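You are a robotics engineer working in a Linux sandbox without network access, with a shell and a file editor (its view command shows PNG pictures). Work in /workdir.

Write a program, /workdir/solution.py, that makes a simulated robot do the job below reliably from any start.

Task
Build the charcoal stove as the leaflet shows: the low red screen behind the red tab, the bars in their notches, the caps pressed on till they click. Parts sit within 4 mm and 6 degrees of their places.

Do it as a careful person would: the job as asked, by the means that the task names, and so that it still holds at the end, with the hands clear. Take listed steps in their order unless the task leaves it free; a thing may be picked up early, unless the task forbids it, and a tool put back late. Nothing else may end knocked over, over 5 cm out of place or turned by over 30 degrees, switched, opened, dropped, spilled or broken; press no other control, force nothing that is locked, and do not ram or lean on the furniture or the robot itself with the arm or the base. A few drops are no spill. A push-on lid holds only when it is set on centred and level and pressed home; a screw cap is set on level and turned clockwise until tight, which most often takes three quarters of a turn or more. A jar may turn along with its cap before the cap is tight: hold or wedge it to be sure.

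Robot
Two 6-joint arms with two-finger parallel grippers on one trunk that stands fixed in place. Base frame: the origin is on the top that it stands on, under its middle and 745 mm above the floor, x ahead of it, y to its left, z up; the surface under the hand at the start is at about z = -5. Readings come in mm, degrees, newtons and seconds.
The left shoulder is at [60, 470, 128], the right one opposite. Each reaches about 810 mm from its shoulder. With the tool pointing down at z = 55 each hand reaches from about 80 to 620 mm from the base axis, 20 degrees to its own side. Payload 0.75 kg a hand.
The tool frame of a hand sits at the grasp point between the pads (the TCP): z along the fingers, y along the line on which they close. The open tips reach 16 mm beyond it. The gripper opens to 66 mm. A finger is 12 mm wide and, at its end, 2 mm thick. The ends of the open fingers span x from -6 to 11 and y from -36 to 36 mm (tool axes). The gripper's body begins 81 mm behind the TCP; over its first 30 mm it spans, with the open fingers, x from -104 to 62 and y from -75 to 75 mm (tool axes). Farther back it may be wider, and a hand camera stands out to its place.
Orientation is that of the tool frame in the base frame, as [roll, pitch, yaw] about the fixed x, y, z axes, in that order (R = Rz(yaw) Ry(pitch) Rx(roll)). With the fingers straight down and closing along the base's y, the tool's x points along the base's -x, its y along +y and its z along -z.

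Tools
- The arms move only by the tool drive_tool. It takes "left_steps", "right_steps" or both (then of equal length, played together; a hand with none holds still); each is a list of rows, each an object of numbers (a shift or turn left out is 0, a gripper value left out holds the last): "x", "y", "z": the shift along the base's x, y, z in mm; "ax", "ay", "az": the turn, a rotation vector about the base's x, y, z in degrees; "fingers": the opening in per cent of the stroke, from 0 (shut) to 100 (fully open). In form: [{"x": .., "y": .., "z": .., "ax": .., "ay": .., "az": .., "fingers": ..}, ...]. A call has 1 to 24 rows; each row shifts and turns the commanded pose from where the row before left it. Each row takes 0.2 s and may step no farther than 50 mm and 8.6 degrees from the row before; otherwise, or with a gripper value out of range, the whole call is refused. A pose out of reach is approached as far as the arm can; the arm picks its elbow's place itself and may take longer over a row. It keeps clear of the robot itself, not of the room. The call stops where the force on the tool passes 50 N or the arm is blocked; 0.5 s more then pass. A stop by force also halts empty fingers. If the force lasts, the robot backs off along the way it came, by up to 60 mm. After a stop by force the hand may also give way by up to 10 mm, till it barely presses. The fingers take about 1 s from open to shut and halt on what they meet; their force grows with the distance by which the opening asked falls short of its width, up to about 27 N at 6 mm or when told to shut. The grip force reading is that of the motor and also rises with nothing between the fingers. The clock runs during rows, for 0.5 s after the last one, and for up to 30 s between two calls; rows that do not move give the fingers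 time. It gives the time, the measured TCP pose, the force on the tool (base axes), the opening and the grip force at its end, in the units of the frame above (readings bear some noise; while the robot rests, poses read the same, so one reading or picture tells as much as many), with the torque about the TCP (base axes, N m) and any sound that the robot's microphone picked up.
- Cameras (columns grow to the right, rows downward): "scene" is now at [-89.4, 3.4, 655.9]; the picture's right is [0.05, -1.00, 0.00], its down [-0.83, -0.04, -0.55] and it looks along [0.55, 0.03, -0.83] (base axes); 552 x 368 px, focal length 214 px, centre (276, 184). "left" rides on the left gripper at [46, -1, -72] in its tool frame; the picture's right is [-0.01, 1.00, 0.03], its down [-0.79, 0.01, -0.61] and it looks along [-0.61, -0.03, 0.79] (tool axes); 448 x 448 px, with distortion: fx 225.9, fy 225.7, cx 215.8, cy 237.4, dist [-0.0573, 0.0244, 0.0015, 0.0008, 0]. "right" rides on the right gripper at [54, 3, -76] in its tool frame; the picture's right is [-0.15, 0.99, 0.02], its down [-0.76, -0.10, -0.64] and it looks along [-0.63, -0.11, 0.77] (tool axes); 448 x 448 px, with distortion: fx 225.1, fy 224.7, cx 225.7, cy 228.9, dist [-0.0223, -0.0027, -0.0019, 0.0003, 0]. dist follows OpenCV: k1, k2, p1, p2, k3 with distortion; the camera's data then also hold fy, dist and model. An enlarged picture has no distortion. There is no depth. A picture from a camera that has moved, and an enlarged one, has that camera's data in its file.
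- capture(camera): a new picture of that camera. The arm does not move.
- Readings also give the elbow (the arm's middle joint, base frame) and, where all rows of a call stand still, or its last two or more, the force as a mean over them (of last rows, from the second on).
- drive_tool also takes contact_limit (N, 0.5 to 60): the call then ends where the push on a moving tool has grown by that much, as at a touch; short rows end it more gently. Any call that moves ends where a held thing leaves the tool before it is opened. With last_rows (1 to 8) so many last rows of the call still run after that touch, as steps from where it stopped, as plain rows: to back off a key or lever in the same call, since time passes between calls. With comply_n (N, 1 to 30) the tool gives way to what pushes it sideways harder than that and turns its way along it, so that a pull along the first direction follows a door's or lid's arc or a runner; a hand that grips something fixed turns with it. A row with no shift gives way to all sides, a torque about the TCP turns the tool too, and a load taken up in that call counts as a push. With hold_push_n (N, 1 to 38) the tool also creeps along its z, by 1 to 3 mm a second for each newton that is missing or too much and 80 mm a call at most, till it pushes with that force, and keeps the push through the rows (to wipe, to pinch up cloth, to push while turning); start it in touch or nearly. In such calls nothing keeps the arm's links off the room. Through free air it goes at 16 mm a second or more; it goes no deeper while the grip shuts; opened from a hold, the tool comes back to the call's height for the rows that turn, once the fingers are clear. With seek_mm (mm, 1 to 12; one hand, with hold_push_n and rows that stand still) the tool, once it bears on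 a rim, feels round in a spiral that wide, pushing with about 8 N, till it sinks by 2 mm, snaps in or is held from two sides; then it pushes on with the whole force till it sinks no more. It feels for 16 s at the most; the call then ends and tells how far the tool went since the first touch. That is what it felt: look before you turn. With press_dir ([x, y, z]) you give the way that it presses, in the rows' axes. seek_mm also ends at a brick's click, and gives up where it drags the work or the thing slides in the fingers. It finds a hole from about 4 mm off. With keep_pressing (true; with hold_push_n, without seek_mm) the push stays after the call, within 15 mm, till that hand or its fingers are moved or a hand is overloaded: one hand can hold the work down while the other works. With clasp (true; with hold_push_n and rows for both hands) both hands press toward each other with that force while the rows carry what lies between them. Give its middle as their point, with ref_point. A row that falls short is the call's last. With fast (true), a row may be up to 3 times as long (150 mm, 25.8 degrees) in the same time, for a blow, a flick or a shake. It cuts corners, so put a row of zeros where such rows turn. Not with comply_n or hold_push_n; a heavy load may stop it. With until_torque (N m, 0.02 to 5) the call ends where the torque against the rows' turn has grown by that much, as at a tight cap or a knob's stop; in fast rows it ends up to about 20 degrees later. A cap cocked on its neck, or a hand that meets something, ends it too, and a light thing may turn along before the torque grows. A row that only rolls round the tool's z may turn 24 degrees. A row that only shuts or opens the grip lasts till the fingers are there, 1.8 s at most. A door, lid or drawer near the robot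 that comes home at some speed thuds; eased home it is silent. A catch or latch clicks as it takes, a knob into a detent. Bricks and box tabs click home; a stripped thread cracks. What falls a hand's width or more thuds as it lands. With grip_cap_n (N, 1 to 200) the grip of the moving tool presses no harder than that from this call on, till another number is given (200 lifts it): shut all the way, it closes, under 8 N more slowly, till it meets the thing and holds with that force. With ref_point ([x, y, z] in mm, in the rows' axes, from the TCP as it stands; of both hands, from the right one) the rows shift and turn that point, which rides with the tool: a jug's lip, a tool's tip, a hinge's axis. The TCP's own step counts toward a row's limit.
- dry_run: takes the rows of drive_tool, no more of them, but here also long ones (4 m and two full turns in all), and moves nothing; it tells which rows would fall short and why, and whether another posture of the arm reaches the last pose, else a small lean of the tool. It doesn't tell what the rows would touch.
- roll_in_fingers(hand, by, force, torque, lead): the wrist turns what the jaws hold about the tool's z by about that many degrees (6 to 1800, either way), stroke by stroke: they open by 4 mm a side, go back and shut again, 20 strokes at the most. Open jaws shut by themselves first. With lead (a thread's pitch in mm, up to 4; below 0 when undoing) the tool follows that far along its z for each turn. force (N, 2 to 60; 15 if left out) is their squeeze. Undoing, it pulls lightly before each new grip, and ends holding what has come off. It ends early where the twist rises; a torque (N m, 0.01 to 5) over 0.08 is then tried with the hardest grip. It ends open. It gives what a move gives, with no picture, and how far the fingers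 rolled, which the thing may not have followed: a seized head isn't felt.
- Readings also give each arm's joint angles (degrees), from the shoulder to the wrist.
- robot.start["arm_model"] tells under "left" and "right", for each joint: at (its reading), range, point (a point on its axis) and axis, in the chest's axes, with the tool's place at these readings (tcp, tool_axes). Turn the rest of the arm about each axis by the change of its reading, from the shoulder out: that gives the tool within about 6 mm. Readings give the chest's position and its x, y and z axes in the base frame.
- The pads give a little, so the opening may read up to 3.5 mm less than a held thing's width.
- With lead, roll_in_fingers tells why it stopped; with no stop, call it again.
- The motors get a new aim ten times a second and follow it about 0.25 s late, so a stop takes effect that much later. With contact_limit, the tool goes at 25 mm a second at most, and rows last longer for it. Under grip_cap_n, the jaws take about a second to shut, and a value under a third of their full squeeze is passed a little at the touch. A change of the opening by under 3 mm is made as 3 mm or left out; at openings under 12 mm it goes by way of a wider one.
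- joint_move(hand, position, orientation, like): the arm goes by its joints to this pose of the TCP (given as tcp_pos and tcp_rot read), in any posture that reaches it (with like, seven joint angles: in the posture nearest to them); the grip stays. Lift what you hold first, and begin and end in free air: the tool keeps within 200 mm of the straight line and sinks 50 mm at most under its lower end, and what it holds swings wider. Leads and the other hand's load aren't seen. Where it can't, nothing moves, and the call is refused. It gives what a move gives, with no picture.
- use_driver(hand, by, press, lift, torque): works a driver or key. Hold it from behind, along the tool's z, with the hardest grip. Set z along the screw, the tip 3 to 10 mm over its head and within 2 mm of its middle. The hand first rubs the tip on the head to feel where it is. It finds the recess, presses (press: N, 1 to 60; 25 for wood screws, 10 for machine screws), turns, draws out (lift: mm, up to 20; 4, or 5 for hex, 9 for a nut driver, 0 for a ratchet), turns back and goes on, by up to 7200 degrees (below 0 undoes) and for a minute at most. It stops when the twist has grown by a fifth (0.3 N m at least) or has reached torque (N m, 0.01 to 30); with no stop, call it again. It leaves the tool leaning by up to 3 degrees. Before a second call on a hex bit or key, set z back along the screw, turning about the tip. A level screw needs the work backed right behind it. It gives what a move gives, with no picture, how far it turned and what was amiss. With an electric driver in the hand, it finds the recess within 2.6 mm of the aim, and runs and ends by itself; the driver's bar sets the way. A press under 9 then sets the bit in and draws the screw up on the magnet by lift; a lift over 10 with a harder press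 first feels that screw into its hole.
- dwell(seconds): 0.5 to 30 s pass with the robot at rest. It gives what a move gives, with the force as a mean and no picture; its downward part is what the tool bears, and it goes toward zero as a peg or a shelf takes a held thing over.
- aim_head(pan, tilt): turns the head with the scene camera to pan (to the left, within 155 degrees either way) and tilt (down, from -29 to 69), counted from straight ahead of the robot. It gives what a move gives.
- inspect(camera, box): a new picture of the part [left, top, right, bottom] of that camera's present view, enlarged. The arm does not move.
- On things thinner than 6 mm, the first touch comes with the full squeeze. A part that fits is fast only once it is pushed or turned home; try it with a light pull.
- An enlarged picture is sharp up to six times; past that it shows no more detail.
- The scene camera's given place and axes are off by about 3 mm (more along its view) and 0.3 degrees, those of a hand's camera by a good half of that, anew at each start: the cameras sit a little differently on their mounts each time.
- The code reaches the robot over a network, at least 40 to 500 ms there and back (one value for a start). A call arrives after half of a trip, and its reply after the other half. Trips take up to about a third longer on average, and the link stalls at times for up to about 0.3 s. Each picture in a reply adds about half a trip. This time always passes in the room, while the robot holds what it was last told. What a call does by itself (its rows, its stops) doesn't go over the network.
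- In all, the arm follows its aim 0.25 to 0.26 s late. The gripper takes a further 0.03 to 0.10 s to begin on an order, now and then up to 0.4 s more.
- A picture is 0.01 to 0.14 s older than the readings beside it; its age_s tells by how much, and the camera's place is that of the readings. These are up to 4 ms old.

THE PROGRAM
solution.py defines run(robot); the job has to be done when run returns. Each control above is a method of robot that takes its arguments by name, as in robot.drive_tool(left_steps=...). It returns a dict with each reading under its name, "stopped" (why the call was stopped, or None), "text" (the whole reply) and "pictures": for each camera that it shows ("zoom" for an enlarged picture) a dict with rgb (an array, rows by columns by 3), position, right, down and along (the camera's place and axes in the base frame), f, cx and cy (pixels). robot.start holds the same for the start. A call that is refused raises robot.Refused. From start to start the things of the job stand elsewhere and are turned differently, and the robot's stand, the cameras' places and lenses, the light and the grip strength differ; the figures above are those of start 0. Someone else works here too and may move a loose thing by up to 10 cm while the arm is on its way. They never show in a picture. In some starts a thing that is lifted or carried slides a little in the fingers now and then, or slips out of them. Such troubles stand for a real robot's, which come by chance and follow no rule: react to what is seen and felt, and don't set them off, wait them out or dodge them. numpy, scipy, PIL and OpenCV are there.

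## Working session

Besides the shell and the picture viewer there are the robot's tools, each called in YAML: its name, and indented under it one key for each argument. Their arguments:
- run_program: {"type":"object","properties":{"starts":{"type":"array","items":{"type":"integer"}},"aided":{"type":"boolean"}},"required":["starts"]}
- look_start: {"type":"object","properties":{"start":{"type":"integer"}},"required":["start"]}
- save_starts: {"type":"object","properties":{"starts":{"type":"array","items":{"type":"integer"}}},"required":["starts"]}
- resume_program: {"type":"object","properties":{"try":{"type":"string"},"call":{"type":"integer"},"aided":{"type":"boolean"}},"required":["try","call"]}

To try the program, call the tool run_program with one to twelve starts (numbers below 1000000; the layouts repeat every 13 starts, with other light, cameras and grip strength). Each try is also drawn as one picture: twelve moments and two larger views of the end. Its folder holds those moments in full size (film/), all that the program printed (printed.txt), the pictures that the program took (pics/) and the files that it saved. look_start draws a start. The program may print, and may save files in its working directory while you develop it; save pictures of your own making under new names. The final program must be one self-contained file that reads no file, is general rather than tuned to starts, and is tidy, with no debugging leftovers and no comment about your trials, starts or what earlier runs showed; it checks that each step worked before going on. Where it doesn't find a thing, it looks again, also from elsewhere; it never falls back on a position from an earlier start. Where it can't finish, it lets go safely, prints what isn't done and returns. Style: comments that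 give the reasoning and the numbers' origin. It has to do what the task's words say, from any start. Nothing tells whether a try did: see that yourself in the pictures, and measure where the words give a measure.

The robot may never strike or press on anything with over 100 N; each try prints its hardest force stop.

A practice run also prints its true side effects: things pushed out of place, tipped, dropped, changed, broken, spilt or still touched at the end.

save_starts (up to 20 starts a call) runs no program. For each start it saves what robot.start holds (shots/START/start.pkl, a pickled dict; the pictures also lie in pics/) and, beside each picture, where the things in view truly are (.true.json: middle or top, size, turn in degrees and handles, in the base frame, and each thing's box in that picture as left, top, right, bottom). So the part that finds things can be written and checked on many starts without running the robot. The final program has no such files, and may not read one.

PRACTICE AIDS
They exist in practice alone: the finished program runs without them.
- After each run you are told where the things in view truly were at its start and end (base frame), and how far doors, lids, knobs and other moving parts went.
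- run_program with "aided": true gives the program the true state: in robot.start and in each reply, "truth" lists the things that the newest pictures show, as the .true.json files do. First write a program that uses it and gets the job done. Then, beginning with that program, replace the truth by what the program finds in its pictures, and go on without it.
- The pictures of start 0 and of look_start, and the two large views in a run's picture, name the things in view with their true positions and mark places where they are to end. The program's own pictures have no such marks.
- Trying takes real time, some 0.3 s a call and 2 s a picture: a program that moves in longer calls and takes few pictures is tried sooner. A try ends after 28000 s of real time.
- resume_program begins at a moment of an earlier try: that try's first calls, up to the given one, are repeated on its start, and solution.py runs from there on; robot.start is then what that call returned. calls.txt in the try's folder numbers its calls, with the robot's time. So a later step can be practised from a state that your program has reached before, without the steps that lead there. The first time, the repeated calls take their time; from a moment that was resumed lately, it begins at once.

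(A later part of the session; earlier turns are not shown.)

View /workdir/m1.png

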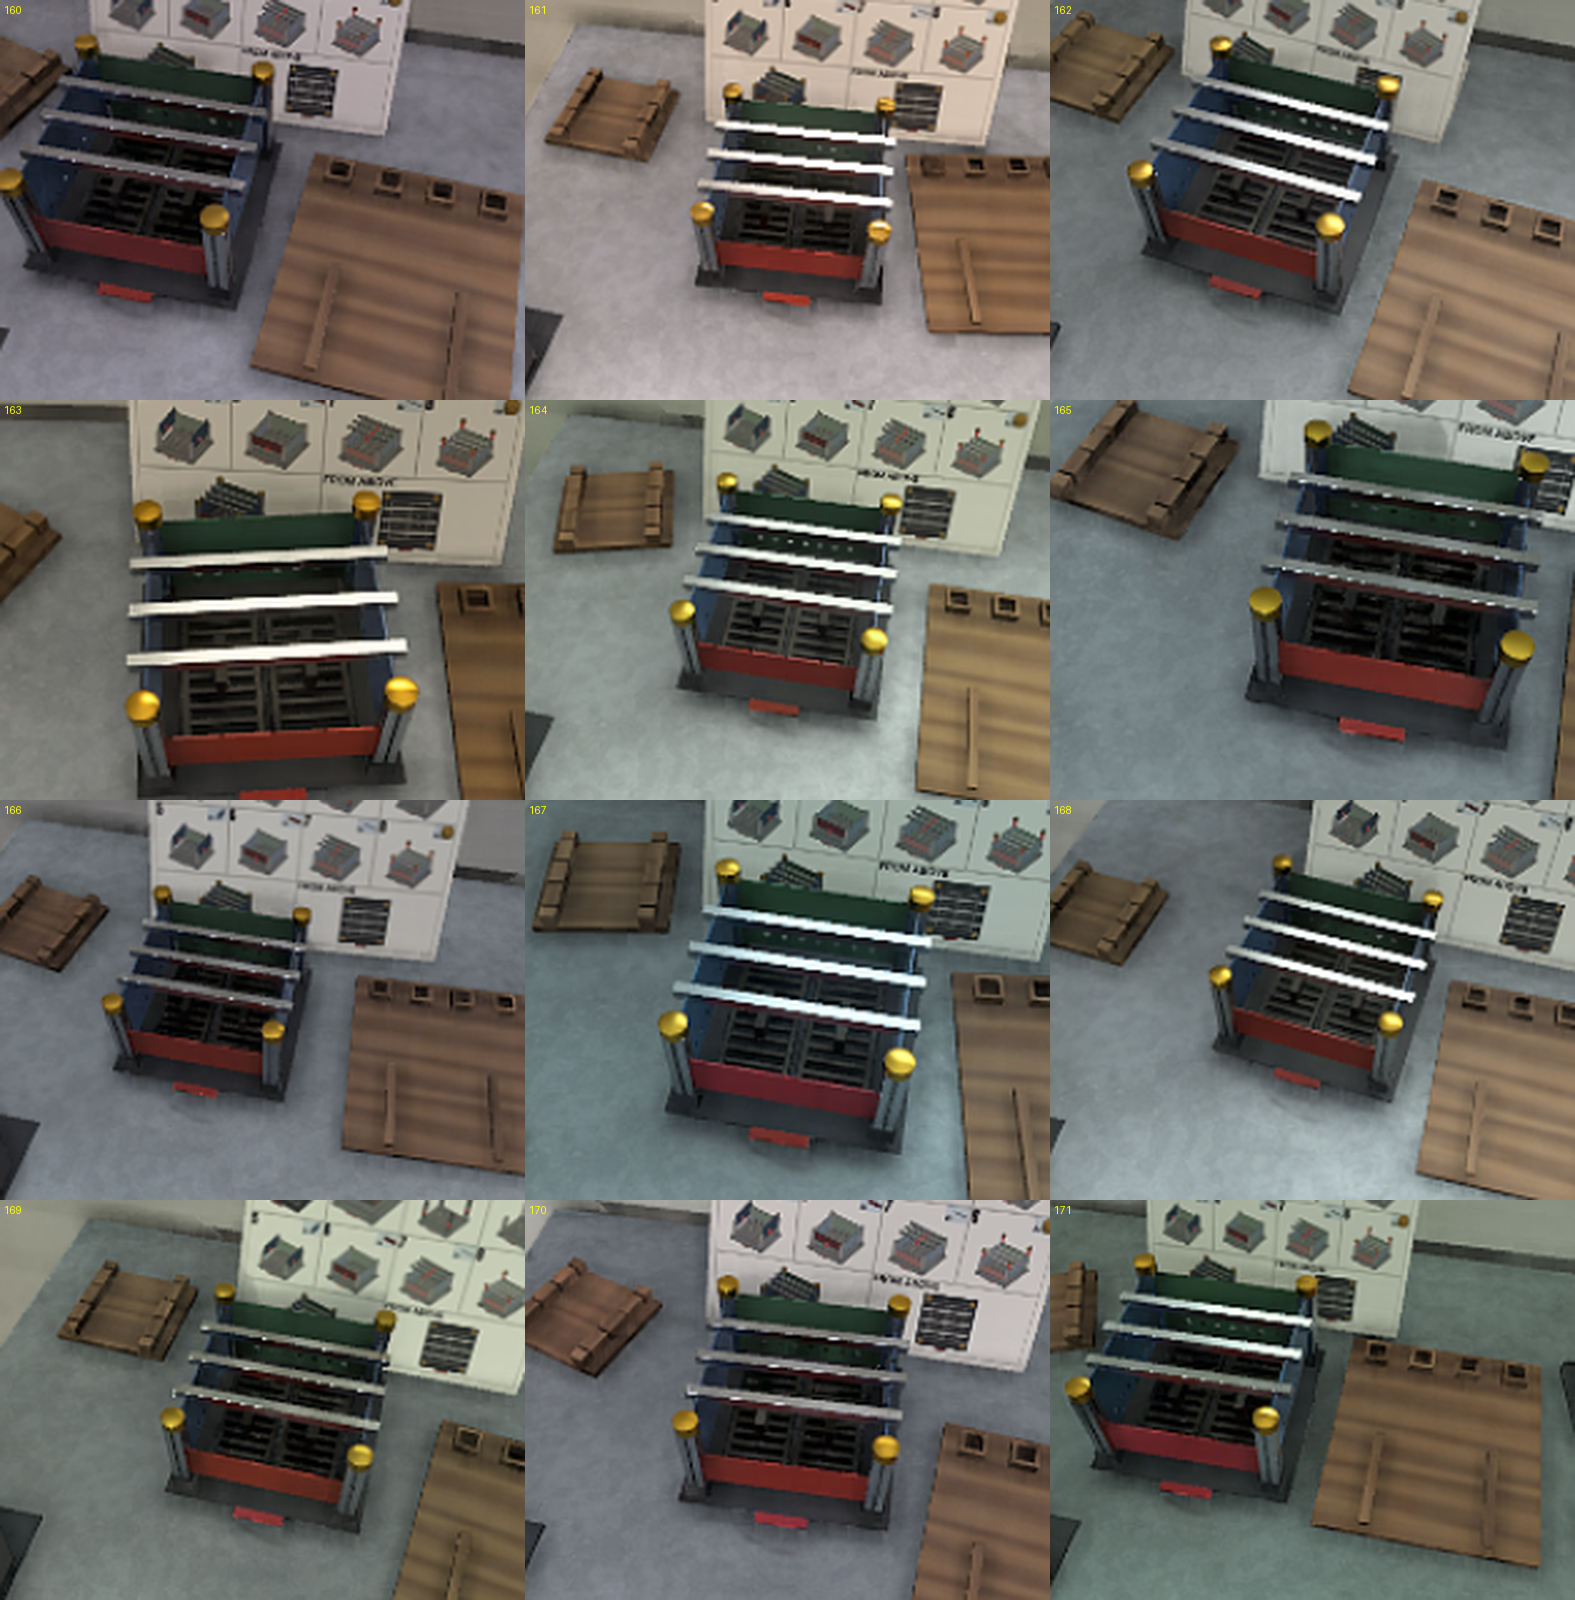

